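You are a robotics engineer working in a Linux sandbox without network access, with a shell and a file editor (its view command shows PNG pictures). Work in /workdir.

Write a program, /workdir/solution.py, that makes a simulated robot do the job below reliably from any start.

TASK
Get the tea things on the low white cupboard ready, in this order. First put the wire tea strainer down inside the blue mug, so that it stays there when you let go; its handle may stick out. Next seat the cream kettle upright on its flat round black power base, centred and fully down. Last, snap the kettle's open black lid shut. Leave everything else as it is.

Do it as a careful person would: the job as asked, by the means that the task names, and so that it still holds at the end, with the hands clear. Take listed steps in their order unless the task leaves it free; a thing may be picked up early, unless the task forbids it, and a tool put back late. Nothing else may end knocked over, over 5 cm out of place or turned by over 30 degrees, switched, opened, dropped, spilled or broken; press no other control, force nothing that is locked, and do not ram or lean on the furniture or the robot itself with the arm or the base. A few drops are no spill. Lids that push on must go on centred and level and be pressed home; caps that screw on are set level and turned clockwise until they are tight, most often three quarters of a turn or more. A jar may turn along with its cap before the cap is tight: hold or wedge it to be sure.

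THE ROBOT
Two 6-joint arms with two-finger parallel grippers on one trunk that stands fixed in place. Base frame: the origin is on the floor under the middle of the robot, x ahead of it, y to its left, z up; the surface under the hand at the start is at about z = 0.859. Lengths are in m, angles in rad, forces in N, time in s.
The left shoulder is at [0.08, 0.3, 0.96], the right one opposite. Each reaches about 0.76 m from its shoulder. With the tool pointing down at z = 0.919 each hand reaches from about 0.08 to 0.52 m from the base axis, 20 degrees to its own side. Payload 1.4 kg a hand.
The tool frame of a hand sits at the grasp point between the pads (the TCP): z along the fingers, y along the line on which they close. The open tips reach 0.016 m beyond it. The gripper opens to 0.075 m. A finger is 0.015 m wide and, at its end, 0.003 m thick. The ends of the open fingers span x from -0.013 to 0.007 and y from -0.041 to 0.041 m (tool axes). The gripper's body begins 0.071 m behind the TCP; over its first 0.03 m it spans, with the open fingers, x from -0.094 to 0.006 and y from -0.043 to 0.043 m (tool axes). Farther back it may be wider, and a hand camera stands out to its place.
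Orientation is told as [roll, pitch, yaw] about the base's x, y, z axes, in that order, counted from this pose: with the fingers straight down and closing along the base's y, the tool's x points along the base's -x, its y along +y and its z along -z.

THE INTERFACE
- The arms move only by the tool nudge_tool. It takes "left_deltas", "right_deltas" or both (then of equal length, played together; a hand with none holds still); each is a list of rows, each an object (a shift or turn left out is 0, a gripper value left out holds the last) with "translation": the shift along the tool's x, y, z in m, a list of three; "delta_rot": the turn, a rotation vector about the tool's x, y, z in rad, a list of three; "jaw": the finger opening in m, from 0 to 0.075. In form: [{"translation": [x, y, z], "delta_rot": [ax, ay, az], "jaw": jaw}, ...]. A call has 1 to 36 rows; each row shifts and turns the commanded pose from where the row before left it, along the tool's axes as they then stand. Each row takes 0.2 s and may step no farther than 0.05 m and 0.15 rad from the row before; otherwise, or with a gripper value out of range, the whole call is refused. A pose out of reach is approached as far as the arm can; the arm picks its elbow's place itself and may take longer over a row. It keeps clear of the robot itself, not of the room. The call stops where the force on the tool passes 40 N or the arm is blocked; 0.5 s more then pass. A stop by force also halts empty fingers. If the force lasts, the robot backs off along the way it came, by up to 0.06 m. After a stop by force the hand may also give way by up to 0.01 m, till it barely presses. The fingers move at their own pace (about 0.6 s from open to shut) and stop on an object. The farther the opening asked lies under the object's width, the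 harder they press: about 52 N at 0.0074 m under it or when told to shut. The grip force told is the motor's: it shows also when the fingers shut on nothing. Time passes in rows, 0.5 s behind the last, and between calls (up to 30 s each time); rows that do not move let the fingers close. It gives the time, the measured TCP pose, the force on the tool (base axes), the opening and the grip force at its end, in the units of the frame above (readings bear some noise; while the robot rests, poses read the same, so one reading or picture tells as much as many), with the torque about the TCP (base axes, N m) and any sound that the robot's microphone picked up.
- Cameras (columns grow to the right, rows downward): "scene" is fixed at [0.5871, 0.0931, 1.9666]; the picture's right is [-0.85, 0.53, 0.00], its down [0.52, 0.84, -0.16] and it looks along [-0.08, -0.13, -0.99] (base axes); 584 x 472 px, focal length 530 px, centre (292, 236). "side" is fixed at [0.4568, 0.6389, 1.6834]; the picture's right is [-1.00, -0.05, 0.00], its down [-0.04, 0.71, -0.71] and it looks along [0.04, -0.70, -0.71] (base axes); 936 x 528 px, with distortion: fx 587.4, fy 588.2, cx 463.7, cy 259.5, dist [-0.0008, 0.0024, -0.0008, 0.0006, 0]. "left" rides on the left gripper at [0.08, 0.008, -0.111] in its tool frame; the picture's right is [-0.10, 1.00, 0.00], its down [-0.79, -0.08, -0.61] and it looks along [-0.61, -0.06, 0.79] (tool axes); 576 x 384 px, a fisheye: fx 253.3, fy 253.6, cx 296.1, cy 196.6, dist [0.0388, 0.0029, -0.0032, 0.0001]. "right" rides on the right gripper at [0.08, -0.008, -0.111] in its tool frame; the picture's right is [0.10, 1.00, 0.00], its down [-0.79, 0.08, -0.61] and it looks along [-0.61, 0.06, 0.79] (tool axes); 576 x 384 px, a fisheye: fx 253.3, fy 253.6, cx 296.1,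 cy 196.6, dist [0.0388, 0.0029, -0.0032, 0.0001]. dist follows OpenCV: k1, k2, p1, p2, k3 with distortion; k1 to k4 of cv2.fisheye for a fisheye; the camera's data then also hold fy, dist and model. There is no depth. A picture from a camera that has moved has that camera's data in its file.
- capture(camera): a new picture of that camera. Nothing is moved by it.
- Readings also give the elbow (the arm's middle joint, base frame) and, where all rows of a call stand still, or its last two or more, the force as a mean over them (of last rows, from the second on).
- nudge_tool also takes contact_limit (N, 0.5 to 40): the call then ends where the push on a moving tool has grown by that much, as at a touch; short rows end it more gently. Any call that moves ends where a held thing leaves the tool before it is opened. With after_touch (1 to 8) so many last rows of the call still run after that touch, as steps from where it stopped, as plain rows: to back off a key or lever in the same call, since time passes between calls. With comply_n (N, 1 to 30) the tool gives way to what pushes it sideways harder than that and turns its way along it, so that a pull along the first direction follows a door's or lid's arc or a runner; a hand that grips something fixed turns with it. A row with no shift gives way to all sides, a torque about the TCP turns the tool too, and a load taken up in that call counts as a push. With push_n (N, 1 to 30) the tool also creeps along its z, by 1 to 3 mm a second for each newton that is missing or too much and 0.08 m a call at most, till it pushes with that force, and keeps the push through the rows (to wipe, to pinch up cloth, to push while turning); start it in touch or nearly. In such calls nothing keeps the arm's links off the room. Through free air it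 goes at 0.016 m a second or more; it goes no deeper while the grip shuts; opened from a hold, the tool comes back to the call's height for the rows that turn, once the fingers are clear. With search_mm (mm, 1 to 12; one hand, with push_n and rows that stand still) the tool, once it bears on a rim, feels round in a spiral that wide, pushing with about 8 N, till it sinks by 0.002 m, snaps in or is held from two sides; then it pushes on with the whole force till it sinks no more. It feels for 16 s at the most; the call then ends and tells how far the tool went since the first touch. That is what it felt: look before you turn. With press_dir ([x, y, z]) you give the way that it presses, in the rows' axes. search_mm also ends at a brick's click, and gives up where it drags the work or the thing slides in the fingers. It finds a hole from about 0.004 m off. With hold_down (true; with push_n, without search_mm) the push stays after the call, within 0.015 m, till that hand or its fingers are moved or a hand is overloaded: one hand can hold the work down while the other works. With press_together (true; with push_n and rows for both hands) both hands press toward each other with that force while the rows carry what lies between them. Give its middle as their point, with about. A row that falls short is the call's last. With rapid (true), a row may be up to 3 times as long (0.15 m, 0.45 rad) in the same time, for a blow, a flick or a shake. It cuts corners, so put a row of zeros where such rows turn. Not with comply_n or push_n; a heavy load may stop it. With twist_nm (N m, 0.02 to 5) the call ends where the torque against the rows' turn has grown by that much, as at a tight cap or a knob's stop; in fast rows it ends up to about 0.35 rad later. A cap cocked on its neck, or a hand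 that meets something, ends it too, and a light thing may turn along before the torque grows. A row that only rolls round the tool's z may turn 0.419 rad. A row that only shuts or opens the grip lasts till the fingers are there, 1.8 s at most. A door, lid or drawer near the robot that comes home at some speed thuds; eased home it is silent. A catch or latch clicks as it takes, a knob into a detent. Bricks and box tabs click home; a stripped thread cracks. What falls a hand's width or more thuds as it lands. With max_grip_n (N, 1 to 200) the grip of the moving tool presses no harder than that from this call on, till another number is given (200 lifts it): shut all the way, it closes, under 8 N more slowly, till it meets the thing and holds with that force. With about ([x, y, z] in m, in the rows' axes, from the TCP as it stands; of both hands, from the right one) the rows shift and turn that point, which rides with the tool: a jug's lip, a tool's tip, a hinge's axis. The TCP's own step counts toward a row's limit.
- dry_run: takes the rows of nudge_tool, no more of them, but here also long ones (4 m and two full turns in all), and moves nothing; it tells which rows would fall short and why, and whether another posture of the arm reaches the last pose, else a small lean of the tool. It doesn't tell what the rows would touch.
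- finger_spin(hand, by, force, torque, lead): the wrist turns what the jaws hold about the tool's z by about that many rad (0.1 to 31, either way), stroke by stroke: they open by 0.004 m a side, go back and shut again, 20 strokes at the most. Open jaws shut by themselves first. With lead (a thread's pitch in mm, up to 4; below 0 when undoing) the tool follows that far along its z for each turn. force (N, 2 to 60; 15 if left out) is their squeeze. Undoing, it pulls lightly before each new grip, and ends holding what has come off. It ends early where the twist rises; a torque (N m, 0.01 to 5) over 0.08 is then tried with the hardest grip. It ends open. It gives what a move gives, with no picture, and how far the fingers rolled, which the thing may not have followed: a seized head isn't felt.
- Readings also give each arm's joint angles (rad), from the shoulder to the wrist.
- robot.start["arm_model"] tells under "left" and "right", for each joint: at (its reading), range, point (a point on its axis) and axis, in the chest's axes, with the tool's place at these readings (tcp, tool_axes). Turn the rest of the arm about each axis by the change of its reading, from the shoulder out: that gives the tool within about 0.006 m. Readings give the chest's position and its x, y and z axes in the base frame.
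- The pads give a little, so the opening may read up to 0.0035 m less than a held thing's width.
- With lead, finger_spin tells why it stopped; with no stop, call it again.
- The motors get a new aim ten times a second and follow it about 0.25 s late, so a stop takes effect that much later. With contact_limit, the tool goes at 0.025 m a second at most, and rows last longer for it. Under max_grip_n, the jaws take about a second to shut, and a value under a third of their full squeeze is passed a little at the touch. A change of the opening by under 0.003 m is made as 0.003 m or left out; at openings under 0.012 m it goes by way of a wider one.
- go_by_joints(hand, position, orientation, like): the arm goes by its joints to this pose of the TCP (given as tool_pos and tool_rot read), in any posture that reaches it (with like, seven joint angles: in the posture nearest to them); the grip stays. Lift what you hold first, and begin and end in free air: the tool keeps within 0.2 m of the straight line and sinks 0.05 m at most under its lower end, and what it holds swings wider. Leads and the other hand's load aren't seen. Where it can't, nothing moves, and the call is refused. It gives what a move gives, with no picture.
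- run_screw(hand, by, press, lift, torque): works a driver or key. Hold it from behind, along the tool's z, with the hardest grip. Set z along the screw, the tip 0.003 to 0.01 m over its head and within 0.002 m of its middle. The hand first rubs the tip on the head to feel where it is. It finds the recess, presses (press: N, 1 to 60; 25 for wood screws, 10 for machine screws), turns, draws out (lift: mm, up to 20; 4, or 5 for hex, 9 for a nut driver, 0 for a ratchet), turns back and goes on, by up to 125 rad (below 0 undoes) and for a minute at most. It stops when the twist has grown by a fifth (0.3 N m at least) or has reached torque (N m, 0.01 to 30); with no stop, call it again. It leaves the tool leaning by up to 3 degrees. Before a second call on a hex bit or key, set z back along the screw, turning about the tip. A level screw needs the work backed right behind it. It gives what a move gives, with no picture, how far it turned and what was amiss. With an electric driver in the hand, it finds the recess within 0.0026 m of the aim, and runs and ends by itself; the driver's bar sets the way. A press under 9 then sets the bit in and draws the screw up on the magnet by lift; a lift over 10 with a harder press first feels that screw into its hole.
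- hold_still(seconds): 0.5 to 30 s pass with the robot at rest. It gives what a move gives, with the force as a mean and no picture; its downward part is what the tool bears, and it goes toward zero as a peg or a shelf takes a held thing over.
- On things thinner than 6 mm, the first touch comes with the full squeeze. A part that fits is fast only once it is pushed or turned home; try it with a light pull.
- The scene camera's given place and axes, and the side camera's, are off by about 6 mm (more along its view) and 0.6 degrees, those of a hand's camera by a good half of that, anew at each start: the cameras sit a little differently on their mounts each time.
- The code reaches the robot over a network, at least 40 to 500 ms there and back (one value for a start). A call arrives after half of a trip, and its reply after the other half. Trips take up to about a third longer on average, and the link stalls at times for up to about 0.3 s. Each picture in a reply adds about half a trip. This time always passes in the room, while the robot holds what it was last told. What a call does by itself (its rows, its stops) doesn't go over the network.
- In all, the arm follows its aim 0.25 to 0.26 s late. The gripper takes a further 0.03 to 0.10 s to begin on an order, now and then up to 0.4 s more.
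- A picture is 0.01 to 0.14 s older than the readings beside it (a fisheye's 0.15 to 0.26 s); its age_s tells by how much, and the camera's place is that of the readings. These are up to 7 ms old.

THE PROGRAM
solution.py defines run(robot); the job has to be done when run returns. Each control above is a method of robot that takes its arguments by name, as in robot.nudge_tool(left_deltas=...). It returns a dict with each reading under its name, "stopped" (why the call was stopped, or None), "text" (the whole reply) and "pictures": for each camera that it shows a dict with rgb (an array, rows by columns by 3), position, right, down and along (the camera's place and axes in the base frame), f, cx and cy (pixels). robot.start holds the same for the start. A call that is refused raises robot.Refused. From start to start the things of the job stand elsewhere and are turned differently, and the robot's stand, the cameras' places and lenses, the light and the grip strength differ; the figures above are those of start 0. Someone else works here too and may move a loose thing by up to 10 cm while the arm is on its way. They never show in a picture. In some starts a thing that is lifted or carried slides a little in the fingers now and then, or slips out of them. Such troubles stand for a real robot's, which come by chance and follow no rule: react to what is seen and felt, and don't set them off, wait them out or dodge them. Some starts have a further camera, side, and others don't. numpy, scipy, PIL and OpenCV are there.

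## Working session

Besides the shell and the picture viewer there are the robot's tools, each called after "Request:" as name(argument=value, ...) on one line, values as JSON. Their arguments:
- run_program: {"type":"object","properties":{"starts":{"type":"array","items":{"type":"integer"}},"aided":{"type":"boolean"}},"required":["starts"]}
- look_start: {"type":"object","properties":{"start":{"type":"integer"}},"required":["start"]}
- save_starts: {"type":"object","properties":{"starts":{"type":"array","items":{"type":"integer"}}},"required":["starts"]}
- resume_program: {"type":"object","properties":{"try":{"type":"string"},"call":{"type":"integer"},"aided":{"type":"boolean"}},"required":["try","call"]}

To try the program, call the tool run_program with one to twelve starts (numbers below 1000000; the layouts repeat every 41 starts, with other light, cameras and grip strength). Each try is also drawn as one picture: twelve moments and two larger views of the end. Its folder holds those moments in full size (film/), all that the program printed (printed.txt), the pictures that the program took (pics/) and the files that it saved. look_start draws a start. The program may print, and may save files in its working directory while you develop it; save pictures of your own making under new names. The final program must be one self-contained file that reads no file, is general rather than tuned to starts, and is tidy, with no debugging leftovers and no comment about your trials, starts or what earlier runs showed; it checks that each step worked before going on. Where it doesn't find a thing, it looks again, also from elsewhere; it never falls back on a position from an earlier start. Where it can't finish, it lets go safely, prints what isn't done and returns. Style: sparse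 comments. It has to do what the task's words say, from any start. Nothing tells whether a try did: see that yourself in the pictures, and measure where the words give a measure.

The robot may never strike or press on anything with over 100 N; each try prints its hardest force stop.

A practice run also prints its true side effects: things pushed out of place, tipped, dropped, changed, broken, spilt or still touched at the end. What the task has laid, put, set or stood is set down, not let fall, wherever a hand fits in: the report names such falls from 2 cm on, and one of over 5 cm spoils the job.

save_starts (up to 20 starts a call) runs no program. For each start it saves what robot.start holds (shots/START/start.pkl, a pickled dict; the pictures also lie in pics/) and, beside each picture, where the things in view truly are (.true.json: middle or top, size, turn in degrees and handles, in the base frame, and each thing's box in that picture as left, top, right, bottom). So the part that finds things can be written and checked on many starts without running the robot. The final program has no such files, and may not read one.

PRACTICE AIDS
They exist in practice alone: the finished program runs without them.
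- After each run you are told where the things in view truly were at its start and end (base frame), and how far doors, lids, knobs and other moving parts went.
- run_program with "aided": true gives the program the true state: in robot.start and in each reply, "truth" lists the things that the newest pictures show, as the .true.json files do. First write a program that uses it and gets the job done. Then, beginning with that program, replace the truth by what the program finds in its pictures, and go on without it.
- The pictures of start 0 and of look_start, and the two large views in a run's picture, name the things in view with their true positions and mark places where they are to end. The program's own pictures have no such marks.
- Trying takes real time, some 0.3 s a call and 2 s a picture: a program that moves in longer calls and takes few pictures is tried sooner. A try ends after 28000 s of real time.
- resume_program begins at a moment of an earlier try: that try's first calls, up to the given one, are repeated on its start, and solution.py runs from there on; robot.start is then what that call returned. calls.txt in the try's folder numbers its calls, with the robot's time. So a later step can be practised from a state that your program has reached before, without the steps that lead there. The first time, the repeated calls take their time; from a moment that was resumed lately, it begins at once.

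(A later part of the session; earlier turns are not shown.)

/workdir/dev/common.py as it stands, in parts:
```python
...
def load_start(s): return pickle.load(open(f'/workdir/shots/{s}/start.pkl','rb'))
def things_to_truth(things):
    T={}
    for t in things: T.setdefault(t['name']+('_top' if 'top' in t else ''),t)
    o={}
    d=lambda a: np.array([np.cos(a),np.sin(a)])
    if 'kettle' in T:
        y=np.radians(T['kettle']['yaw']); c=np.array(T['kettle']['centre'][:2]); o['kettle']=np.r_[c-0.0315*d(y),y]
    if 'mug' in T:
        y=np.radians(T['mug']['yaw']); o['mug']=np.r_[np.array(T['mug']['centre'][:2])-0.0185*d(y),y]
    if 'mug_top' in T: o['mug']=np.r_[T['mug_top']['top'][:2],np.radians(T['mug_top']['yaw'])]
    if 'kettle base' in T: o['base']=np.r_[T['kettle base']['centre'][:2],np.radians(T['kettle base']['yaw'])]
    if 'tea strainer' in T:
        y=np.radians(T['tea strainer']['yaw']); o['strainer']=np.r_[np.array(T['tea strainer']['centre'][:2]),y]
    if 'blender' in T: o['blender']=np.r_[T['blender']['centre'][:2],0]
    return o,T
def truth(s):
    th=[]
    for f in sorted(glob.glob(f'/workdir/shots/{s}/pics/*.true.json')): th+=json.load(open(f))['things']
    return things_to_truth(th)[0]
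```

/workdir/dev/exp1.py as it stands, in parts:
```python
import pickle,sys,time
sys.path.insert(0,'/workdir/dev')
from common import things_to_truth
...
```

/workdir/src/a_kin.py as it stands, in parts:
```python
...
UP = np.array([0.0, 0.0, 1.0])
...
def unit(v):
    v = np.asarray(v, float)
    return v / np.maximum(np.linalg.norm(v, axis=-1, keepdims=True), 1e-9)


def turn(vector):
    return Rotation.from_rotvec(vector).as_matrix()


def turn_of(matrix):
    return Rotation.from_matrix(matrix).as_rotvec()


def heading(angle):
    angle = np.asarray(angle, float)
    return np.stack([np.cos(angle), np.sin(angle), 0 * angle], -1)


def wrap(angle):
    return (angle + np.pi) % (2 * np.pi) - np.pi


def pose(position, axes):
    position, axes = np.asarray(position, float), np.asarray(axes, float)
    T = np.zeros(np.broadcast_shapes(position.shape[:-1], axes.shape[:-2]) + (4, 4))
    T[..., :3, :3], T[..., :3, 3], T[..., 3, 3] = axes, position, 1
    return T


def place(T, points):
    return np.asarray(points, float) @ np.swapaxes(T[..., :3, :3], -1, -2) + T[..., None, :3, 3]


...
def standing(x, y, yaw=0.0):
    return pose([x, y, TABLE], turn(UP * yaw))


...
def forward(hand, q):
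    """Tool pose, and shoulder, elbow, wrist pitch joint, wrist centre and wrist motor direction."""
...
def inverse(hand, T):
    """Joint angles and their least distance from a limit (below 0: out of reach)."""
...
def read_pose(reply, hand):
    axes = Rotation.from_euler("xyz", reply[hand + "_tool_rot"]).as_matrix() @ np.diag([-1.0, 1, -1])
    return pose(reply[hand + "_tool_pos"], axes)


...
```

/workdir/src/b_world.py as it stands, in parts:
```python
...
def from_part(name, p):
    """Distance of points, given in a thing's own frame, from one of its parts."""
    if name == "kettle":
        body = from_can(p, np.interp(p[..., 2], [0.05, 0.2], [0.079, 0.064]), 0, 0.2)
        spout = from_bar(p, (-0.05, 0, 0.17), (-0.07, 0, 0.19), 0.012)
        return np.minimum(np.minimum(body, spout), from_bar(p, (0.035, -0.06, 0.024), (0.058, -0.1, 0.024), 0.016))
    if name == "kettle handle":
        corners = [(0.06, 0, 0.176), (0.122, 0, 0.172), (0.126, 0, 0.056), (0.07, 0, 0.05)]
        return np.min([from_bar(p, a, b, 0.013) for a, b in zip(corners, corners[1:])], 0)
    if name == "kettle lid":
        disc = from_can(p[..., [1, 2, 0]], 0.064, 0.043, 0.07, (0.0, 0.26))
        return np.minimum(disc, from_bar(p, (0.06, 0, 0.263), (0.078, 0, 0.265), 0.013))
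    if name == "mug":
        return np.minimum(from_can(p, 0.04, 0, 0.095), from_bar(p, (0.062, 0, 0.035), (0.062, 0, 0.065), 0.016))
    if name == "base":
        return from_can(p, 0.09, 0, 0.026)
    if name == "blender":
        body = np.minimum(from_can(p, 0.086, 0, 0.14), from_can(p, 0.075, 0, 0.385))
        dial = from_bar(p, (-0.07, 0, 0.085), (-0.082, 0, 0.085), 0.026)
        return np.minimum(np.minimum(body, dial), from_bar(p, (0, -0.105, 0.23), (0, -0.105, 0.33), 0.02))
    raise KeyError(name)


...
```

View /tmp/m1.png

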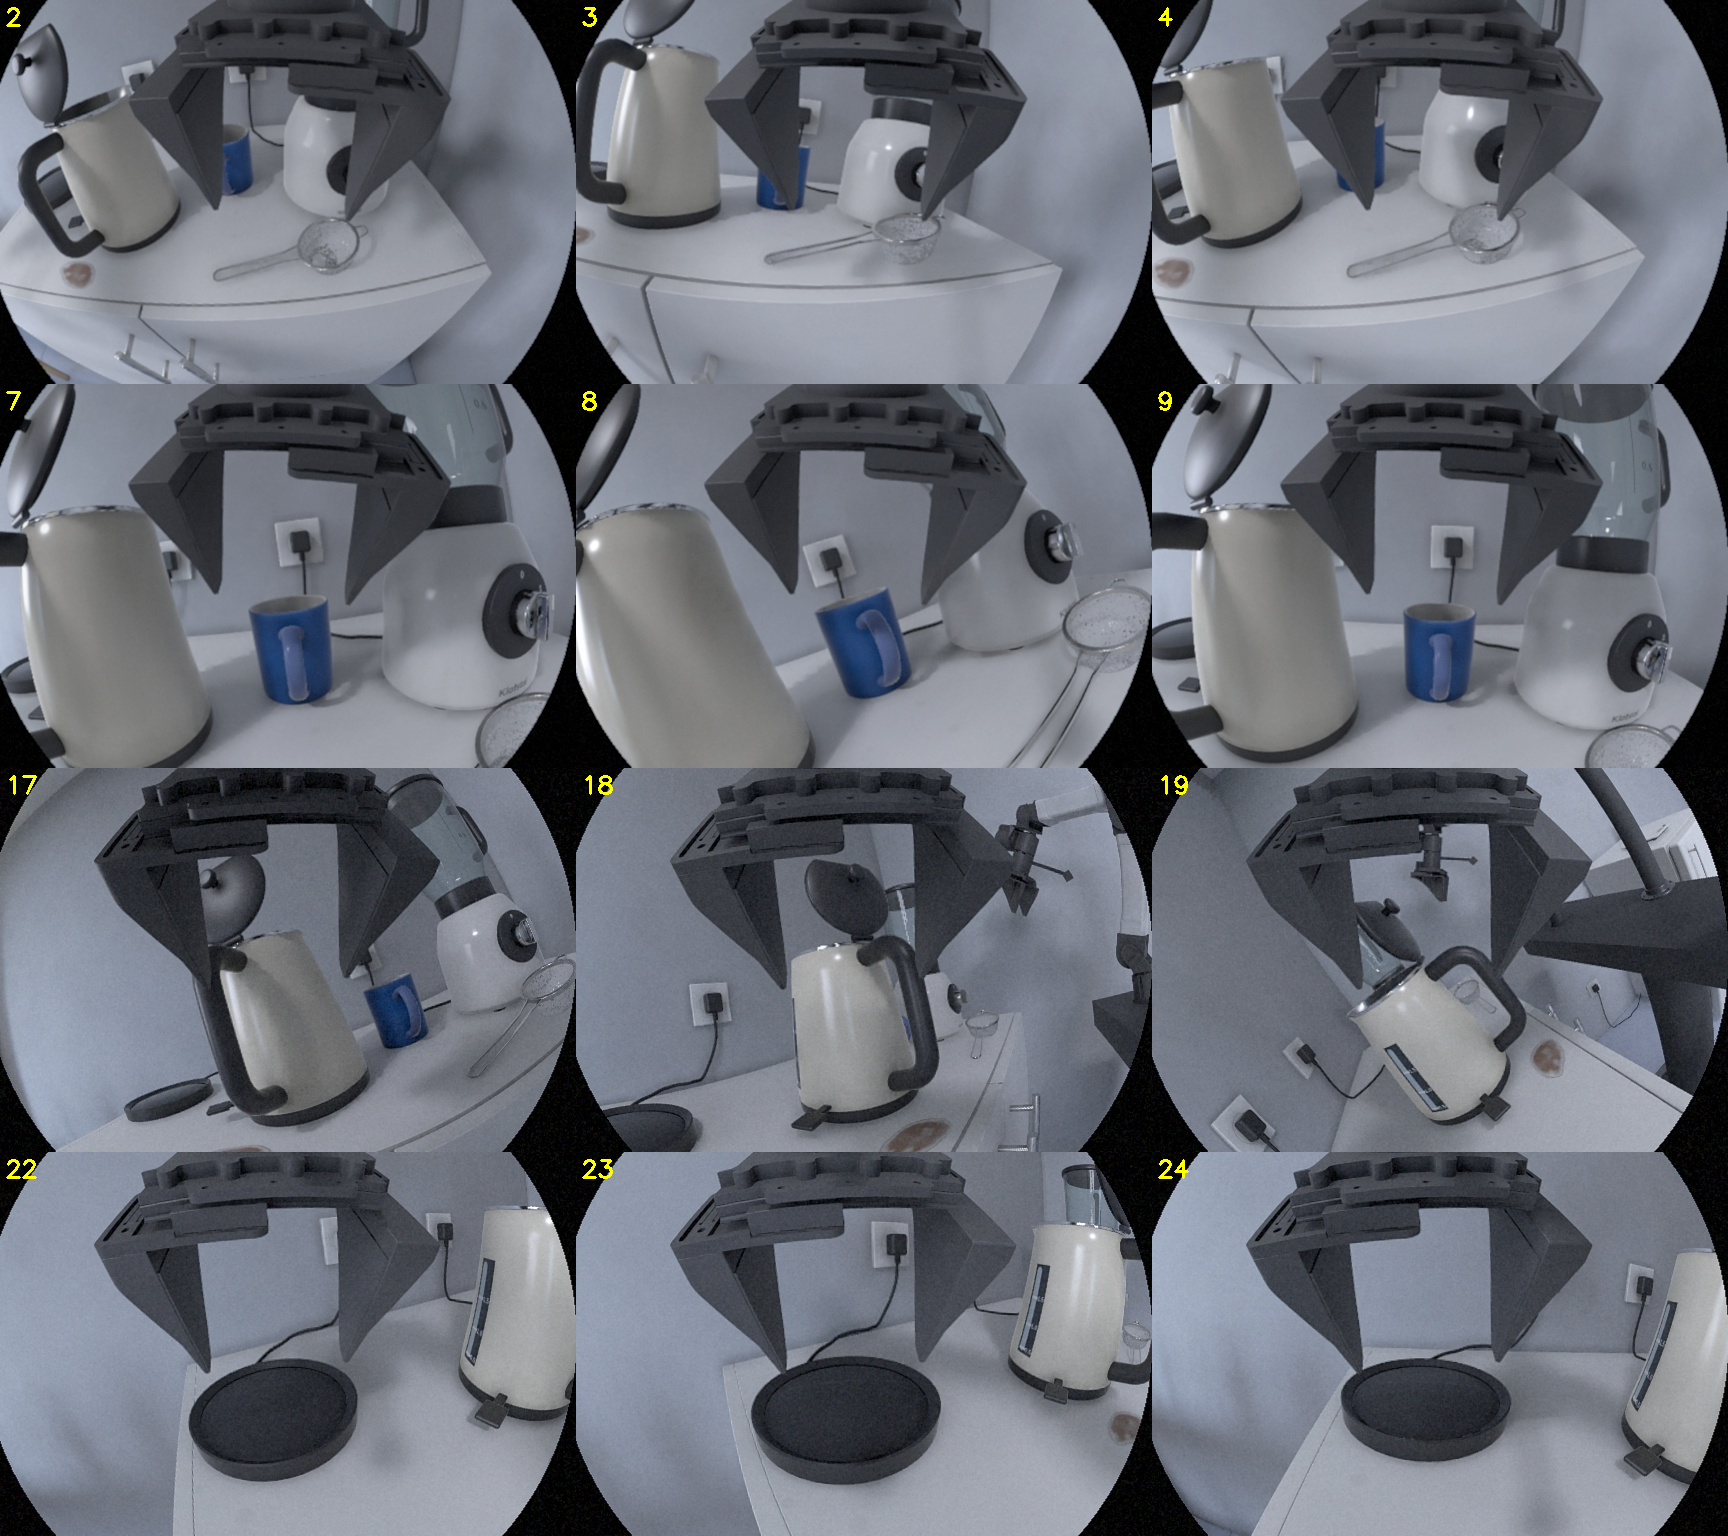

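```bash
cd /workdir; cat > dev/shapefit_lib.py <<'E'
import sys; sys.path[:0]=['/workdir/dev']
from common import *
exec(open('/workdir/src/a_kin.py').read()); exec(open('/workdir/src/b_world.py').read())
DARK,BLUE,CREAM,WIRE,ANY=range(5)
class Pic:
    def __init__(s,d):
        s.d=d; s.T=pose(d['position'],Rotation.from_matrix(np.stack([d['right'],d['down'],d['along']],1)).as_matrix())
        rgb=d['rgb'].astype('f4'); s.h,s.w=rgb.shape[:2]
        g=rgb.mean(2); b=lambda a,k: cv2.GaussianBlur(a,(0,0),k)
        s.L=np.log(b(g,0.7)+12); c=b(rgb,0.9); s.C=(c[...,2]-c[...,0])/(c.mean(2)+12)
        s.ok=np.ones((s.h,s.w),'u1'); s.ok[:3]=0;s.ok[-3:]=0;s.ok[:,:3]=0;s.ok[:,-3:]=0
        if d.get('model')=='fisheye':
            yy,xx=np.mgrid[:s.h,:s.w]; s.ok[np.hypot(xx-d['cx'],yy-d['cy'])>280]=0
    def px(s,P):
        d=s.d; x,y,z=P[...,0],P[...,1],P[...,2]
        if d.get('model')=='fisheye':
            r=np.hypot(x,y)+1e-9; t=np.minimum(np.arctan2(r,z),1.5); k=d['dist']; t2=t*t
            m=t*(1+t2*(k[0]+t2*(k[1]+t2*(k[2]+t2*k[3]))))/r
        else: m=1/np.maximum(z,1e-3)
        return np.stack([d['cx']-0.5+d['f']*x*m,d['cy']-0.5+d.get('fy',d['f'])*y*m],-1)
    def get(s,im,U):
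        sh=U.shape[:-1]; U=U.reshape(-1,U.shape[-2],2).astype('f4'); return cv2.remap(im,U,None,cv2.INTER_LINEAR,borderMode=cv2.BORDER_REPLICATE).reshape(sh)
def circ(r,z,a): 
    o=heading(a); return o*r+UP*z,heading(a+np.pi/2),o
def E(P,D,S,k,keep=None):
    n=len(P); A=np.hstack([P,np.broadcast_to(D,(n,3)),np.broadcast_to(S,(n,3)),np.full((n,1),k),np.ones((n,1))])
    if keep is not None: A[:,10]=keep
    return A
def sil(eye,zs,rs,kind,zz):
    r=np.interp(zz,zs,rs); dr=(np.interp(zz+1e-3,zs,rs)-np.interp(zz-1e-3,zs,rs))/2e-3
    c=(r+dr*(eye[2]-zz))/np.hypot(eye[0],eye[1]); out=[]
    for sg in(1,-1):
        o=heading(np.arctan2(eye[1],eye[0])+sg*np.arccos(np.clip(c,-1,1))); out.append(E(o*r[:,None]+UP*zz[:,None],o*dr[:,None]+UP,o-UP*dr[:,None],kind,np.abs(c)<0.95))
    return out
def tube(eye,C,r,kind,ry=None):
    D=unit(np.gradient(C,axis=0)); S=unit(np.cross(D,eye-C)); keep=np.linalg.norm(np.cross(D,unit(eye-C)),axis=1)>0.4
    if ry is None: O=S*r
    else:
        w=np.array([r,ry,r]); O=S*w*w/np.linalg.norm(S*w,axis=1,keepdims=True)
    return [E(C+sg*O,D,sg*S,kind,keep) for sg in(1,-1)]
A48=np.arange(48)*2*np.pi/48
SH=dict(kf=0.074,kfz=0.012,kf2=0.076,k1=0.078,k2=0.077,k3=0.073,k4=0.068,k5=0.063,krim=0.056,krz=0.196,hx=0.127,ht=0.176,hb=0.048,hr=0.011,hy=0.011,hc=0.025,hts=0.0,hbs=0.0,
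 lx=0.054,lz=0.26,lr=0.063,mr=0.039,mb=0.037,mh=0.095,br=0.0895,bb=0.0895,bh=0.023,
 sr=0.031,sx=0.048,sz=0.035,sp=0.25,sl=0.138,sw0=0.009,sw1=0.007,sw2=0.007,sz0=0.,sz1=0.,sz2=0.,
 cr=0.05,cz0=0.15,cz1=0.175,dx=0.088,dz=0.085,dr=0.032,tr=0.073,tz=0.36,fx=-0.197,fz=0.0,bx=0.27)
def outline(n,eye,H):
    if n=='kettle':
        P,D,S=circ(H['kf'],0.0,A48); f=(unit(eye-P)*S).sum(1)>0.15; o=[E(P,D,-UP,DARK,f)]
        P,D,S=circ(H['kf2'],H['kfz'],A48); o.append(E(P,D,UP,DARK,f))
        o+=sil(eye,[0.015,0.04,0.08,0.12,0.16,0.19],[H[k] for k in('kf2','k1','k2','k3','k4','k5')],CREAM,np.linspace(0.025,0.175,14))
        P,D,S=circ(H['krim'],H['krz'],A48); o.append(E(P,D,S,DARK,(np.abs(wrap(A48-np.pi))>0.8)&(np.abs(wrap(A48))>0.6)&(eye[2]>0.3)))
        c=H['hc'];a=np.linspace(0.2,1.37,4)
        C=np.vstack([[(x,0,H['ht']+H['hts']*(0.1-x)) for x in(0.078,0.088,0.098)],np.c_[H['hx']-c+c*np.sin(a),0*a,H['ht']-c+c*np.cos(a)],[(H['hx'],0,z) for z in np.linspace(0.142,0.082,8)],np.c_[H['hx']-c+c*np.cos(a),0*a,H['hb']+c-c*np.sin(a)],[(x,0,H['hb']+H['hbs']*(0.1-x)) for x in(0.098,0.09)]])
        o+=tube(eye,C,H['hr'],DARK,H['hy'])
        u=np.array([-np.cos(1.43),0,np.sin(1.43)]); S=np.outer(np.cos(A48),u)+np.outer(np.sin(A48),[0,1,0]); D=np.outer(-np.sin(A48),u)+np.outer(np.cos(A48),[0,1,0]); P=np.array([H['lx'],0,H['lz']])+H['lr']*S
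        o.append(E(P,D,S,DARK,(np.abs(unit(eye-P)@np.cross(u,[0,1,0]))>0.5)&(np.cos(A48)>-0.8)))
    if n=='mug':
        P,D,S=circ(H['mb'],0,A48[::2]); f=(unit(eye-P)*S).sum(1)>0.15; o=[E(P,D,-UP,BLUE,f)]
        P,D,S=circ(H['mr'],H['mh'],A48[::2]); o.append(E(P,D,UP,BLUE,f))
        o+=sil(eye,[0,0.095],[H['mb'],H['mr']],BLUE,np.linspace(0.012,0.085,7))
    if n=='base':
        P,D,S=circ(H['bb'],0,A48); f=(unit(eye-P)*S).sum(1); o=[E(P,D,S,DARK,f>0.05)]
        P,D,S=circ(H['br'],H['bh'],A48); o.append(E(P,D,S,DARK,f<0.0))
    if n=='strainer':
        P,D,S=circ(H['sr'],0,A48); o=[E(P,D,S,WIRE)]
        x=np.linspace(0.036,H['sl']-0.008,14)
        for sg in(1,-1):
            P=np.c_[-x,sg*np.interp(x,[0.035,0.085,0.13],[H['sw0'],H['sw1'],H['sw2']]),np.interp(x,[0.035,0.085,0.13],[H['sz0'],H['sz1'],H['sz2']])]; o.append(E(P,[1,0,0],[0,1,0],WIRE))
        a=np.pi+np.array([-0.8,-0.4,0,0.4,0.8]); P,D,S=circ(H['sw2'],H['sz2'],a); o.append(E(P+[H['sw2']-H['sl'],0,0],D,S,WIRE))
        o=np.vstack(o); R=turn([0,-H['sp'],0]); o[:,:3]=o[:,:3]@R.T+[H['sx'],0,H['sz']]; o[:,3:6]=o[:,3:6]@R.T; o[:,6:9]=o[:,6:9]@R.T; return o
    if n=='blender':
        P,D,S=circ(H['cr'],H['cz0'],A48[::2]); f=(unit(eye-P)*S).sum(1)>0.15; o=[E(P,D,-UP,DARK,f)]
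        a=A48[::2]; S=np.c_[0*a,np.cos(a),np.sin(a)]; P=np.array([-H['dx'],0,H['dz']])+H['dr']*S; o.append(E(P,np.c_[0*a,-np.sin(a),np.cos(a)],S,DARK,unit(eye-P)[:,0]<-0.4))
        P,D,S=circ(H['tr'],H['tz'],A48); o.append(E(P,D,S,DARK,np.full(48,eye[2]>0.8)))
        y=np.linspace(-0.1,0.66,30); o.append(E(np.c_[H['fx']+0*y,y,H['fz']+0*y],[0,1,0],[1,0,0],WIRE))
    return np.vstack(o)
def finger_mask(p,hand,jaw):
    M=np.linalg.inv(p.mount); m=np.zeros_like(p.ok)
    hulls=[[(x,y,z) for x in(-0.095,0.006) for y in(-0.045,0.045) for z in(-0.071,-0.1)],[(x,y,z) for x in(-0.095,-0.04) for y in(-0.045,0.045) for z in(-0.071,-0.06)]]
    for sg in(1,-1): hulls.append([(x,sg*(jaw/2+y),z) for x,y,z in[(0.006,0,0.016),(0.006,0.003,0.016),(-0.008,0,0.016),(0.006,0.024,-0.06),(0.006,0,-0.07),(-0.045,0,-0.04),(-0.045,0.012,-0.04),(-0.09,0,-0.06),(-0.09,0.02,-0.07),(0.006,0.022,-0.075)]])
    for V in hulls:
        V=np.array(V); V=np.vstack([V,*[V*k+V[i]*(1-k) for i in range(len(V)) for k in(0.5,)]]); cv2.fillConvexPoly(m,cv2.convexHull(p.px(place(M,V)).astype('i4')),1)
    return cv2.dilate(m,np.ones((11,11),'u1'))
def hidden(Pw,eye,things,own):
    d=eye-Pw; Lr=np.linalg.norm(d,axis=1,keepdims=True); k=np.minimum(np.linspace(0.012,0.4,30)[None],Lr)
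    Q=Pw[:,None]+(d/Lr)[:,None]*k[...,None]; h=np.zeros(len(Pw),bool)
    for n in('kettle','kettle handle','kettle lid','mug','blender'):
        T=things[n.split()[0]]
        if n==own and n!='kettle': continue
        h|=from_part(n,(Q-T[:3,3])@T[:3,:3]).min(1)<(-0.006 if n.split()[0]==own else 0.003)
    return h
def frame(p,T,Ed):
    Pc=place(T,Ed[:,:3]); R=np.swapaxes(T[...,:3,:3],-1,-2); U=p.px(Pc); t=unit(p.px(Pc+1e-3*Ed[:,3:6]@R)-U); n=np.stack([-t[...,1],t[...,0]],-1)
    s=p.px(Pc+1e-3*Ed[:,6:9]@R)-U; return U,n*np.where((n*s).sum(-1)<0,-1,1)[...,None]
def response(p,U,n,kind,off):
    X=U[:,None]+n[:,None]*off[None,:,None]; g=lambda im,k:p.get(im,X+k*n[:,None])
    dl=g(p.L,1)-g(p.L,-1); dc=g(p.C,1)-g(p.C,-1); w=np.abs(g(p.L,2)+g(p.L,-2)-2*g(p.L,0))-np.abs(g(p.L,2)-g(p.L,-2))
    k=kind[:,None]; return np.select([k==DARK,k==BLUE,k==CREAM,k==WIRE],[dl/0.15,-dc/0.12,dc/0.04,w/0.08],np.abs(dl)/0.1)
def match(p,U,n,kind,rng):
    off=np.arange(-rng-1,rng+1.01,0.5); r=response(p,U,n,kind,off); pk=np.zeros_like(r,bool); pk[:,1:-1]=(r[:,1:-1]>=r[:,2:])&(r[:,1:-1]>r[:,:-2])
    sc=np.where(pk,np.sqrt(np.maximum(r,0))*np.exp(-0.5*(off/rng)**2),0); i=np.clip(sc.argmax(1),1,len(off)-2); a=np.arange(len(U))
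    c,l,rr=r[a,i],r[a,i-1],r[a,i+1]; d=off[i]+0.25*np.clip((rr-l)/np.maximum(2*c-l-rr,1e-6),-1,1)
    return d,np.clip(c,0,1)*(sc.max(1)>0)*(c>0.35)
def visible(p,n,things,C,H):
    T=things[n]; eye=(C[:3,3]-T[:3,3])@T[:3,:3]; Ed=outline(n,eye,H); Pw=place(T,Ed[:,:3]); U=p.px(place(np.linalg.inv(C),Pw))
    I=np.clip(np.round(U).astype(int),0,[p.w-1,p.h-1]); return Ed,eye,(Ed[:,10]>0)&(p.ok[I[:,1],I[:,0]]>0)&~hidden(Pw,C[:3,3],things,n)
def move(T,v): return T@pose(v[:3],turn(v[3:]))
E
cat > dev/shapefit.py <<'E'
exec(open('/workdir/dev/shapefit_lib.py').read())
V=[]
for s in(2,3):
    D=pickle.load(open(f'runs/004_start{s}/log.pkl','rb')); th={k:standing(*v) for k,v in truth(s).items()}
    for e in D['log']:
        p=Pic(e['pic']); h=e['hand']; Tt=read_pose(e['reply'],h); p.mount=np.linalg.inv(Tt)@p.T; p.ok&=1-finger_mask(p,h,0.075)
        V.append(dict(p=p,th=th,C=p.T.copy(),s=s,hand=h,tool=Tt,e=e))
for s in range(0,40,2):
    p=Pic(load_start(s)['pictures']['scene']); V.append(dict(p=p,th={k:standing(*v) for k,v in truth(s).items()},C=p.T.copy(),s=s,hand=None))
names=['kettle','mug','base','strainer','blender']; H=dict(SH)
if os.path.exists('dev/shape.pkl'): H.update(pickle.load(open('dev/shape.pkl','rb')))
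for v in V:  # coarse
    p=v['p']; Es=[]
    for n in names:
        Ed,eye,ok=visible(p,n,v['th'],v['C'],H); Ed=Ed[ok&(Ed[:,9]!=WIRE)].copy(); T=v['th'][n]; Ed[:,:3]=place(T,Ed[:,:3]); Ed[:,3:6]=Ed[:,3:6]@T[:3,:3].T; Ed[:,6:9]=Ed[:,6:9]@T[:3,:3].T; Es.append(Ed)
    Ed=np.vstack(Es); rng=np.random.default_rng(0); L0,C0=p.L,p.C
    best=np.zeros(6)
    for it,(sg,bl,N) in enumerate([(1,3,3000),(0.4,2,1500),(0.15,1,1000)]):
        X=best+sg*rng.normal(0,1,(N,6))*([0.004]*3+[0.045]*3 if v['hand'] else [0.003]*3+[0.012]*3)
        piv=np.linalg.inv(p.mount) if v['hand'] else np.eye(4)
        Cs=p.T@piv@pose(X[:,:3],turn(X[:,3:]))@np.linalg.inv(piv)
        U,n=frame(p,np.linalg.inv(Cs),Ed); Lb,Cb=[cv2.GaussianBlur(a,(0,0),bl) for a in(L0,C0)]
        dl=p.get(Lb,U+bl*n)-p.get(Lb,U-bl*n); dc=p.get(Cb,U+bl*n)-p.get(Cb,U-bl*n); k=Ed[:,9]
        sc=np.clip(np.select([k==DARK,k==BLUE],[dl/0.5,-dc/0.3],dc/0.1),-0.3,1).mean(1); best=X[sc.argmax()]; v['C']=Cs[sc.argmax()]
keys=list(H)
for it,rg in enumerate([6,5,4,4,3,3,2.5,2,2,2]):
    Hs=np.zeros((len(keys),len(keys))); gs=np.zeros(len(keys)); keep=[]; allr=[]
    for v in V:
        p=v['p']; J=[];r=[];w=[];v['draw']=[]
        for n in names:
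            Ed,eye,ok=visible(p,n,v['th'],v['C'],H)
            if ok.sum()<3: continue
            M=np.linalg.inv(v['C'])@v['th'][n]; U,nn=frame(p,M,Ed[ok]); d,q=match(p,U,nn,Ed[ok,9],rg); v['draw'].append((U,nn,d,q))
            cols=[((p.px(place(np.linalg.inv(move(v['C'],e*1e-4))@v['th'][n],Ed[ok,:3]))-U)*nn).sum(1)/1e-4 for e in np.eye(6)]
            for k in keys:
                if it>1 and k[0] in dict(kettle='khl',mug='m',base='b',strainer='s',blender='cdtf')[n]: cols.append(((p.px(place(M,outline(n,eye,{**H,k:H[k]+1e-4})[ok,:3]))-U)*nn).sum(1)/1e-4)
                else: cols.append(0*d)
            J.append(np.stack(cols,1)); r.append(d); w.append(q/(1+(d/(rg/2.5))**2))
        J=np.vstack(J);r=np.concatenate(r);w=np.concatenate(w); A=J.T@(J*w[:,None]); b=J.T@(w*r); allr.append(r[w>0.1])
        Ac=A[:6,:6]+np.diag([1/0.005**2]*3+[1/0.03**2]*3); K=np.linalg.solve(Ac,A[:6,6:]); k0=np.linalg.solve(Ac,b[:6])
        Hs+=A[6:,6:]-A[6:,:6]@K; gs+=b[6:]-A[6:,:6]@k0; keep.append((K,k0)); v['cov']=np.linalg.inv(Ac)
    pri=np.array([1/(0.05 if k in('sp','hts','hbs') else 0.002)**2 for k in keys]); ds=np.linalg.solve(Hs+np.diag(pri),gs)
    for k,x in zip(keys,ds): H[k]+=x
    for v,(K,k0) in zip(V,keep): v['C']=move(v['C'],k0-K@ds)
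    print(it,np.median(np.abs(np.concatenate(allr))).round(2),end='; ')
print({k:round(float(x),4) for k,x in H.items()}); pickle.dump(H,open('dev/shape.pkl','wb'))
ims=[]
for v in V:
    im=cv2.resize((255*(v['p'].d['rgb']/255.)**0.7).astype('u1'),None,fx=1.6,fy=1.6,interpolation=cv2.INTER_CUBIC)
    for U,nn,d,q in v['draw']:
        for u,dd,qq in zip(U,d,q): cv2.circle(im,tuple(np.round((u+0.5)*1.6-0.5).astype(int)),1,(0,255,0) if qq>0 and abs(dd)<1 else (255,0,0),-1)
    ims.append(im[::-1,::-1])
pickle.dump(ims,open('/tmp/ims.pkl','wb')); pickle.dump([dict(C=v['C'],T=v['p'].T,s=v['s'],hand=v['hand'],tool=v.get('tool'),cov=v['cov'],cmd=v['e']['cmd'] if v['hand'] else 0) for v in V],open('/tmp/cams.pkl','wb'))
cv2.imwrite('/tmp/m1.png',np.vstack([np.hstack([ims[27+k] for k in ks]) for ks in([2,7],[17,18],[19,23])])[...,::-1])
E
time python3 dev/shapefit.py
```

```text
0 1.17; 1 0.98; 2 0.9; 3 0.52; 4 0.39; 5 0.35; 6 0.34; 7 0.33; 8 0.32; 9 0.32; {'kf': 0.0779, 'kfz': 0.0137, 'kf2': 0.0788, 'k1': 0.0772, 'k2': 0.0726, 'k3': 0.068, 'k4': 0.0636, 'k5': 0.0595, 'krim': 0.0556, 'krz': 0.1903, 'hx': 0.1243, 'ht': 0.1773, 'hb': 0.0396, 'hr': 0.0107, 'hy': 0.0107, 'hc': 0.0292, 'hts': -0.0144, 'hbs': -0.1972, 'lx': 0.0519, 'lz': 0.2579, 'lr': 0.0591, 'mr': 0.0382, 'mb': 0.0357, 'mh': 0.0922, 'br': 0.0896, 'bb': 0.0892, 'bh': 0.0189, 'sr': 0.0337, 'sx': 0.0452, 'sz': 0.0328, 'sp': 0.2346, 'sl': 0.1406, 'sw0': 0.0071, 'sw1': 0.0061, 'sw2': 0.0075, 'sz0': -0.0007, 'sz1': -0.0003, 'sz2': -0.0011, 'cr': 0.0516, 'cz0': 0.1479, 'cz1': 0.175, 'dx': 0.0809, 'dz': 0.0805, 'dr': 0.0355, 'tr': 0.0735, 'tz': 0.3559, 'fx': -0.1936, 'fz': -0.0035, 'bx': 0.27}
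real	0m34.210s
user	0m32.853s
sys	0m1.801s
```

View /tmp/m1.png

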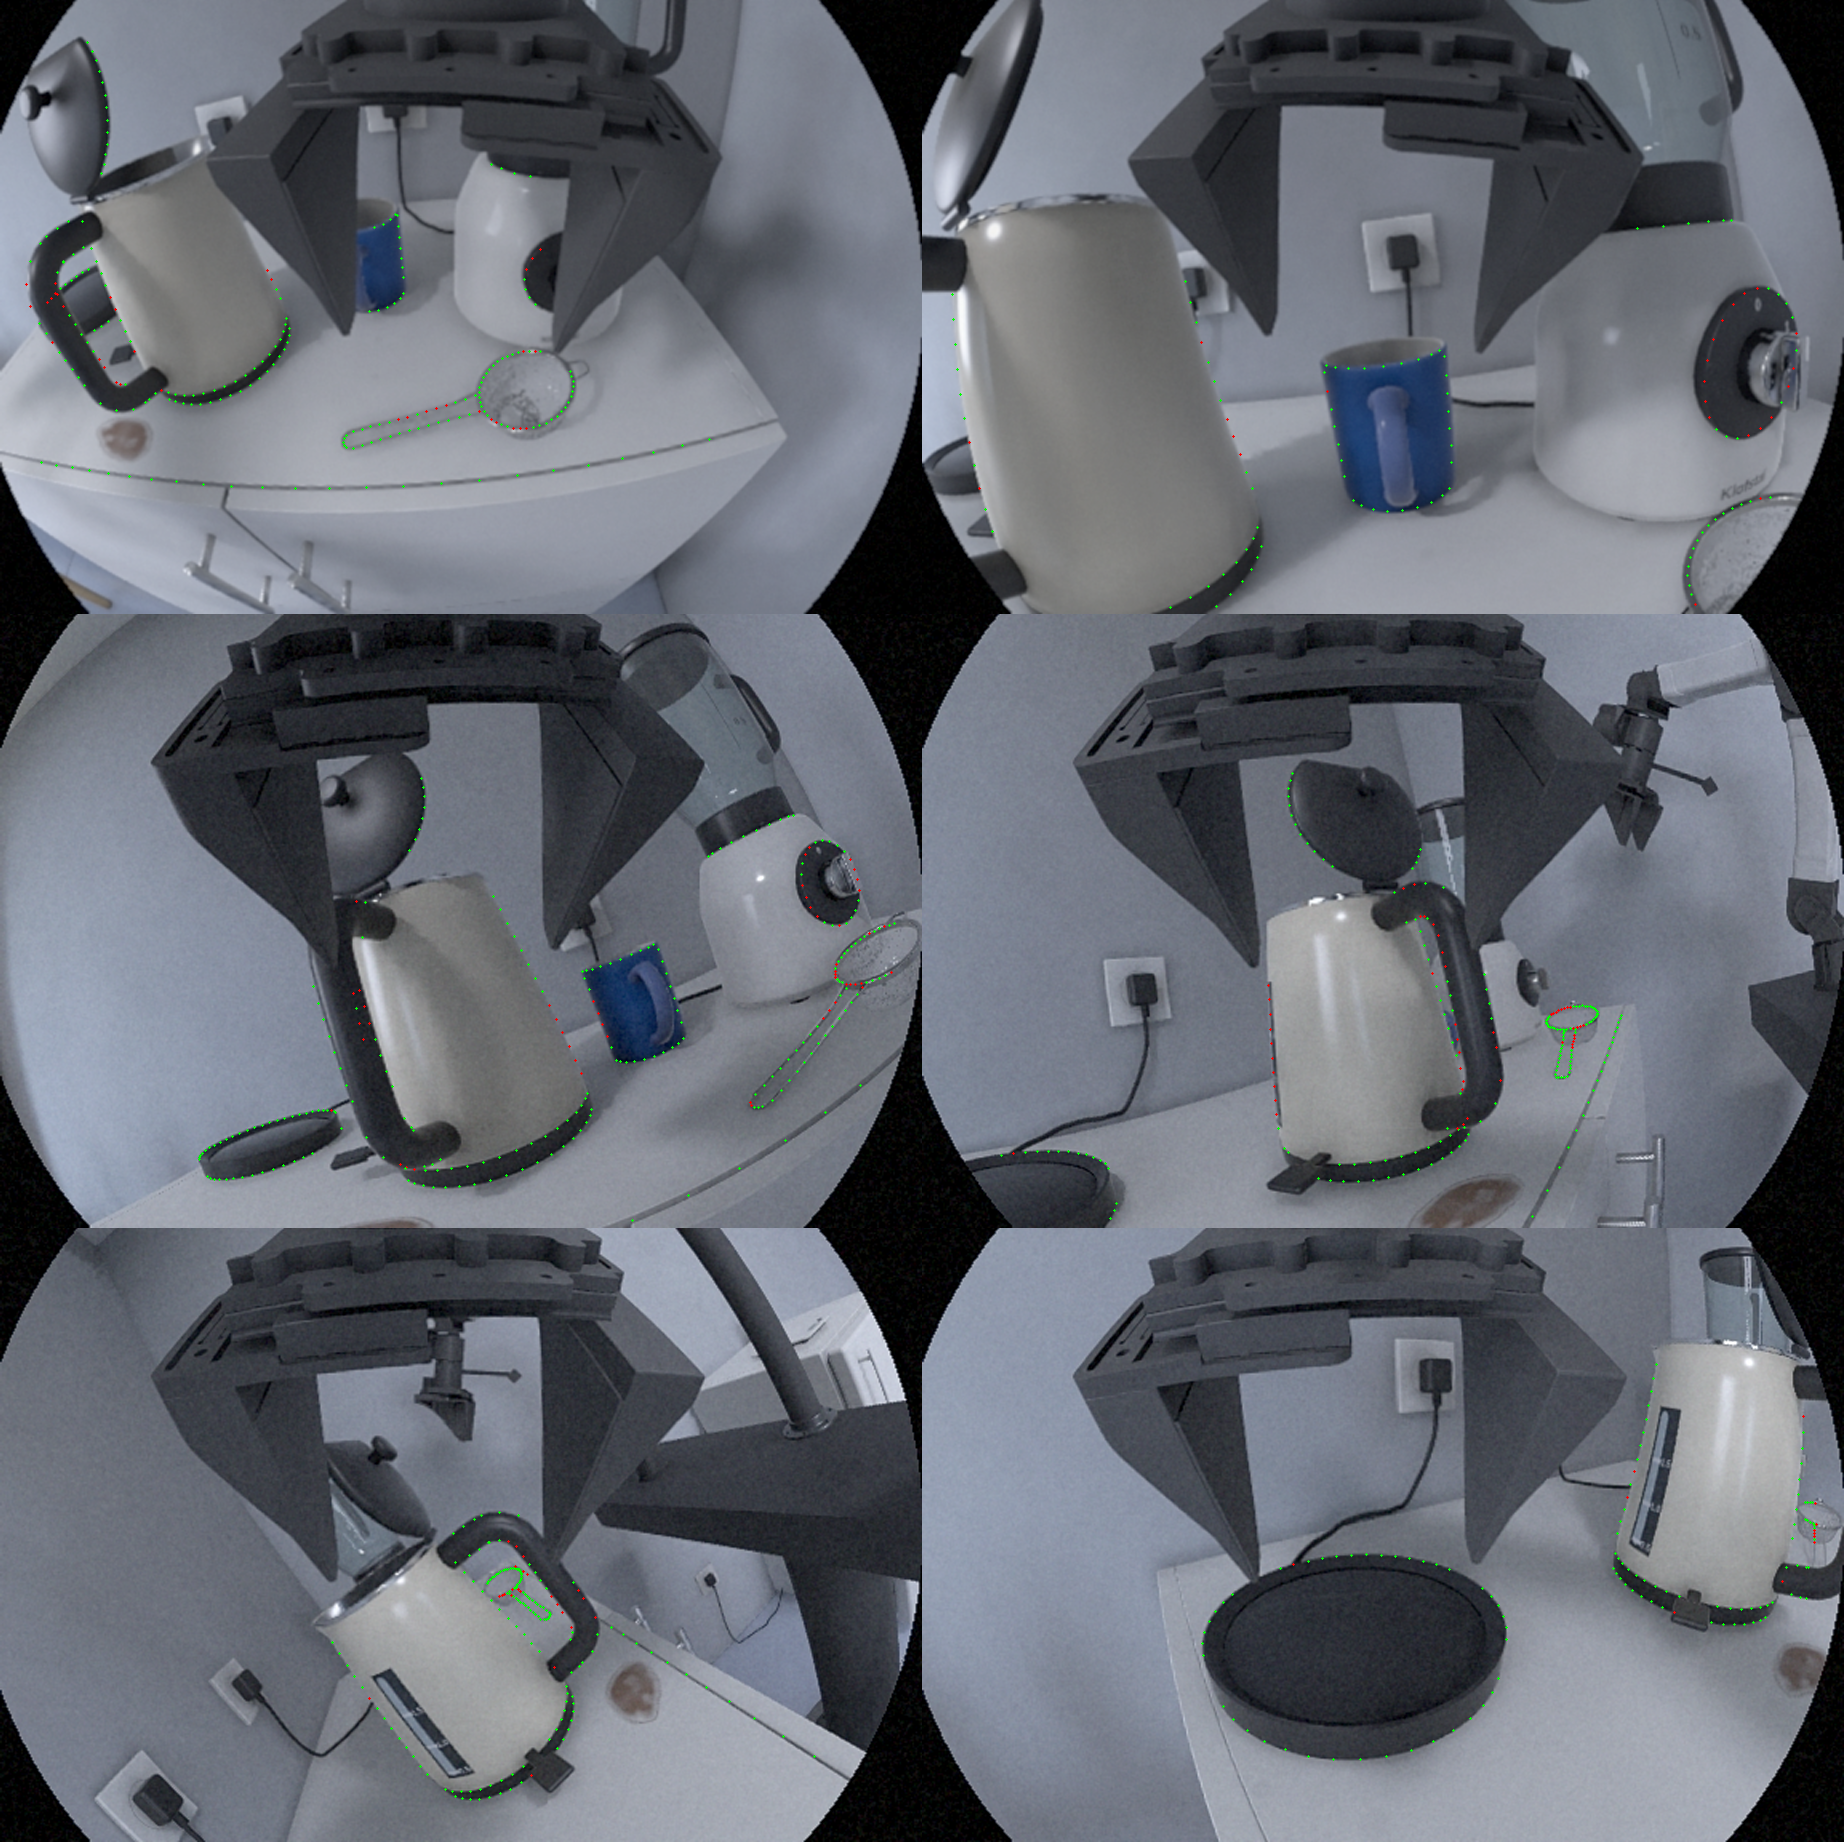

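```bash
cd /workdir; sed -i "s/\[(H\['hx'\],0,z) for z in np.linspace(0.142,0.082,8)\],np.c_\[H\['hx'\]-c+c\*np.cos(a)/[(H['hx']+(H['hx2']-H['hx'])*(0.148-z)\/0.08,0,z) for z in np.linspace(0.142,0.078,8)],np.c_[H['hx2']-c+c*np.cos(a)/; s/SH=dict(/SH=dict(hx2=0.127,/" dev/shapefit_lib.py; python3 dev/shapefit.py | cut -c1-2000; cat > dev/errmodel.py <<'E'
exec(open('/workdir/dev/shapefit_lib.py').read())
from scipy.optimize import least_squares
V=pickle.load(open('/tmp/cams.pkl','rb'))
for s in(2,3):
  for h in('left','right'):
    W=[v for v in V if v['s']==s and v['hand']==h]
    for v in W:
        M=np.linalg.inv(v['tool'])@v['T']; Tt=v['C']@np.linalg.inv(M); q=inverse(h,v['tool'])[0]; v['q']=q; v['M']=M; v['sg']=np.sign(inverse(h,v['cmd'])[0]-q)
        if s==3: print(s,h,'dp',np.round((Tt-v['tool'])[:3,3]*1e3).astype(int),'dR tool',np.round(np.degrees(turn_of(v['tool'][:3,:3].T@Tt[:3,:3])),1),'dq',np.round((inverse(h,Tt)[0]-q)*1e3).astype(int),'q',np.round(q,1),v['sg'].astype(int))
    def res(x,raw=False,mode=0):
        o=[]
        for v in W:
            C=forward(h,v['q']+x[:6]+x[12:18]*v['sg']*mode)[0]@move(v['M'],x[6:12]); D=np.linalg.inv(C)@v['C']; e=np.r_[D[:3,3],turn_of(D[:3,:3])]
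            if raw: Dt=v['M']@D@np.linalg.inv(v['M']); e=np.r_[Dt[:3,3],turn_of(Dt[:3,:3])]
            o.append(e if raw else e/([0.003]*3+[0.01]*3))
        return np.array(o) if raw else np.r_[np.concatenate(o),x[:6]/0.1,x[6:9]/0.01,x[9:12]/0.1,x[12:]/0.01]
    for mode in(0,1):
        x=least_squares(res,np.zeros(18),loss='soft_l1',kwargs=dict(mode=mode)).x; r=res(x,True,mode); print(s,h,'offs',np.round(x*1e3).astype(int),'resid rms',np.round(np.sqrt((r**2).mean(0))*1e3,1))
E
python3 dev/errmodel.py
```

```text
0 0.77; 1 0.43; 2 0.38; 3 0.36; 4 0.35; 5 0.34; 6 0.33; 7 0.32; 8 0.32; 9 0.31; {'hx2': 0.1267, 'kf': 0.0779, 'kfz': 0.0137, 'kf2': 0.0787, 'k1': 0.077, 'k2': 0.0726, 'k3': 0.0679, 'k4': 0.0635, 'k5': 0.0594, 'krim': 0.0556, 'krz': 0.1901, 'hx': 0.1216, 'ht': 0.1786, 'hb': 0.0404, 'hr': 0.0105, 'hy': 0.0108, 'hc': 0.0306, 'hts': -0.074, 'hbs': -0.2908, 'lx': 0.0514, 'lz': 0.2581, 'lr': 0.0591, 'mr': 0.0382, 'mb': 0.0358, 'mh': 0.0922, 'br': 0.0897, 'bb': 0.0892, 'bh': 0.0186, 'sr': 0.0338, 'sx': 0.0451, 'sz': 0.0329, 'sp': 0.2318, 'sl': 0.1405, 'sw0': 0.007, 'sw1': 0.0061, 'sw2': 0.0075, 'sz0': -0.0009, 'sz1': -0.0006, 'sz2': -0.0017, 'cr': 0.0515, 'cz0': 0.1479, 'cz1': 0.175, 'dx': 0.079, 'dz': 0.0806, 'dr': 0.0362, 'tr': 0.0735, 'tz': 0.3558, 'fx': -0.1936, 'fz': -0.0034, 'bx': 0.27}
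2 left offs [  0  18 -26  48   4   0   1  -2   4  -2   0  -3   0   0   0   0   0   0] resid rms [2.  1.5 1.7 8.6 4.  3.6]
2 left offs [  0  18 -27  50   4   0   1  -2   4  -2   0  -3   0   1   1  -1  -1  -1] resid rms [1.8 1.5 1.7 8.5 3.9 3.6]
2 right offs [-2  2  7  1  0 36  3 -1 -6 -3  5  2  0  0  0  0  0  0] resid rms [1.  0.9 0.8 4.3 4.6 2.9]
2 right offs [-2  2  7  0 -1 35  3 -1 -6 -3  5  3 -1  1 -1 -1 -1 -2] resid rms [1.  0.8 0.8 3.8 4.5 2.6]
3 left dp [  7  -1 -14] dR tool [ 1.8  1.7 -0.5] dq [  1  26  29 -20 -27  -2] q [ 0.5 -0.3  1.6  1.2 -0.1  0.2] [ 1 -1  1  1 -1  1]
3 left dp [ 11   9 -12] dR tool [-0.6  1.8  2.6] dq [ 43   3  33 -61 -33  86] q [-1.2  0.3  1.6  0.9  1.1 -1. ] [-1  1 -1  1  1 -1]
3 left dp [  3  -3 -12] dR tool [ 1.6  1.4 -0.8] dq [ -2  47  -4  -4 -14   5] q [-0.1 -0.4  2.3  0.2 -0.5  0.4] [ 1 -1  1 -1 -1 -1]
3 left dp [  0  -6 -10] dR tool [ 0.9 -1.2 -1.5] dq [-10  14  18 -13 -13 -18] q [ 0.1  0.1  1.5  1.1 -0.9  1.8] [ 1  1 -1  1 -1  1]
3 left dp [  0  -3 -13] dR tool [ 2.   0.8 -0.7] dq [-7 26  3  9  1 -3] q [-0.3  0.3  1.1  1.3 -0.4  1.1] [-1  1 -1  1  1 -1]
3 left dp [  6   3 -13] dR tool [-0.2  2.8  0.8] dq [ 28  39  -7  11 -34  28] q [-0.6 -0.1  1.6  0.9  0.2 -0.4] [-1  1 -1 -1 -1 -1]
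3 left dp [  5  -2 -13] dR tool [1.8 2.3 0.4] dq [  3  66 -63  43 -24  10] q [0.  0.4 1.3 0.8 0.  0.2] [ 1  1  1 -1 -1  1]
3 left dp [  6  -5 -12] dR tool [ 2.3  1.4 -0.3] dq [ -6  71 -78  49 -19   2] q [ 0.2  0.6  1.1  0.9 -0.3  0.5] [ 1  1 -1  1 -1  1]
3 left dp [  6   1 -12] dR tool [1.2 2.8 0.2] dq [  9  69 -63  44 -27  16] q [ 0.1  0.3  1.6  0.6 -0.1 -0. ] [-1 -1  1 -1  1 -1]
3 left dp [  4   8 -13] dR tool [-0.9  3.4  2. ] dq [  30   80 -108   65  -54   50] q [-0.1  0.8  0.9  1.   0.3 -1. ] [-1  1 -1  1  1 -1]
3 left dp [  5 -10  -8] dR tool [ 1.9  0.1 -1.6] dq [-19  44 -49  32  -6 -18] q [ 0.4  0.6  1.4  0.6 -0.9  1. ] [ 1  1  1  1 -1  1]
3 left offs [ 12  14  -2  29 -24   8   1  -2  11   5  -8   3   0   0   0   0   0   0] resid rms [3.3 2.  1.7 4.2 7.  6.4]
3 left offs [ 11  15  -3  27 -23   7   1  -2  10   6  -8   2  -3  -1  -1  -1   1  -4] resid rms [3.  1.9 1.6 3.7 7.  6.6]
3 right dp [-4  2  4] dR tool [ 0.  -1.9  4.6] dq [-25 -37  24 -18  20  65] q [-0.5 -0.3  1.6  1.2  0.1 -0.2] [-1 -1 -1  1  1 -1]
3 right dp [-2  4 -1] dR tool [-1.3 -1.6  4.4] dq [  1 -41  53 -47   8  76] q [ 0.3  0.1  1.5  1.3 -0.1  0.4] [ 1  1 -1  1 -1  1]
3 right dp [-3  5 -2] dR tool [-1.4 -0.6  5.2] dq [ 10 -31  39 -33   5  83] q [ 0.7 -0.   2.1  0.7 -0.7  0.8] [ 1 -1  1 -1 -1  1]
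3 right dp [-2  5 -2] dR tool [-1.7 -1.3  4.6] dq [  7 -41  54 -49   7  77] q [ 0.5  0.1  1.7  1.  -0.3  0.6] [-1  1 -1  1  1 -1]
3 right dp [-2  5 -5] dR tool [-1.7  0.   5.2] dq [ 11 -31  54 -51   8  81] q [ 0.7  0.3  1.7  1.2 -0.8  1.3] [-1  1  1 -1 -1  1]
3 right dp [-6  0 -1] dR tool [ 1.  -1.6  3.4] dq [-12 -39  48 -37  15  60] q [ 0.  -0.   1.9  0.9  0.4 -0.9] [-1  1  1 -1  1 -1]
3 right dp [-5  5  1] dR tool [-1.2 -1.5  4.3] dq [  8 -37  60 -54   2  75] q [ 0.4  0.2  1.7  0.4 -0.2  0.4] [-1  1 -1  1 -1  1]
3 right dp [-4  3  2] dR tool [-1.8 -0.9  4.7] dq [  2 -35  59 -60   9  68] q [ 0.5  0.2  1.9  0.2 -0.4  0.8] [ 1 -1  1 -1 -1  1]
3 right dp [-4  4  0] dR tool [-1.  -1.5  4.9] dq [  6 -38  64 -57   0  78] q [ 0.5  0.3  1.6  0.7 -0.4  0.4] [ 1  1 -1  1 -1 -1]
3 right dp [-7  4 -1] dR tool [-0.1 -1.6  4.3] dq [  3 -37  60 -47  11  74] q [ 0.4  0.3  1.6  0.6 -0.2 -0.5] [-1  1 -1 -1  1 -1]
3 right dp [-4  6  1] dR tool [-1.  -1.5  4.4] dq [  9 -43  73 -60  -2  79] q [ 0.4  0.4  1.3  0.9 -0.2  0.5] [-1  1 -1 -1  1  1]
3 right dp [-8  3  3] dR tool [-1.1 -1.3  4.3] dq [ 13 -36  39 -29  -1  75] q [ 0.7 -0.2  2.2  0.1 -0.2  0.3] [ 1 -1  1 -1 -1  1]
3 right dp [-8  1  0] dR tool [ 0.4 -1.7  3.7] dq [  1 -45  67 -50  14  70] q [ 0.5  0.2  1.3  0.9  0.1 -0.7] [-1  1  1 -1  1 -1]
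3 right dp [-6  7  0] dR tool [-1.2 -0.3  5. ] dq [ 19 -16  35 -34  -8  85] q [ 1.1  0.2  1.6  0.7 -0.8  1.1] [ 1  1  1 -1 -1  1]
3 right dp [-9  6 -2] dR tool [-1.  -1.4  4.7] dq [ 18 -32  51 -41   3  82] q [ 1.   0.2  1.5  0.8 -0.6  0. ] [-1  1  1 -1  1 -1]
3 right dp [-5  2  3] dR tool [-0.1 -1.3  3.4] dq [ -2 -42  64 -44  10  69] q [ 0.3  0.4  0.8  1.4  0.5 -0.4] [-1  1 -1  1  1 -1]
3 right offs [  2 -23  40 -43   5  57   3   0  -4  -4  -7  16   0   0   0   0   0   0] resid rms [1.3 2.1 1.7 3.8 2.8 3.8]
3 right offs [  1 -24  38 -42   6  56   3  -1  -4  -4  -8  16  -1   2   0  -1  -1  -1] resid rms [0.9 2.1 1.5 3.6 3.1 3.8]
```

```bash
cd /workdir; cat > /tmp/t.py <<'E'
exec(open('/workdir/dev/shapefit_lib.py').read())
ims=[]
for s,h in((3,'left'),(2,'right')):
    L=pickle.load(open(f'runs/004_start{s}/log.pkl','rb'))['log']; A=np.array([e['pic']['rgb'] for e in L if e['hand']==h]); e=[e for e in L if e['hand']==h][0]
    im=np.percentile(A,70,axis=0); im=(255*np.clip(im/160,0,1)**0.7).astype('u1'); k=3.4
    im=cv2.resize(im[140:384,90:510],None,fx=k,fy=k,interpolation=cv2.INTER_CUBIC)
    for x in range(100,510,20): cv2.putText(im,str(x),(int((x-90)*k),12),0,0.45,(255,0,0),1); cv2.line(im,(int((x-90+0.5)*k),0),(int((x-90+0.5)*k),8),(255,0,0))
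    for y in range(160,384,20): cv2.putText(im,str(y),(10,int((y-140)*k)),0,0.45,(255,0,0),1); cv2.line(im,(0,int((y-140+0.5)*k)),(8,int((y-140+0.5)*k)),(255,0,0))
    ims.append(im)
cv2.imwrite('/tmp/m1.png',np.vstack(ims)[...,::-1])
E
python3 /tmp/t.py
```

```text
(no output)
```

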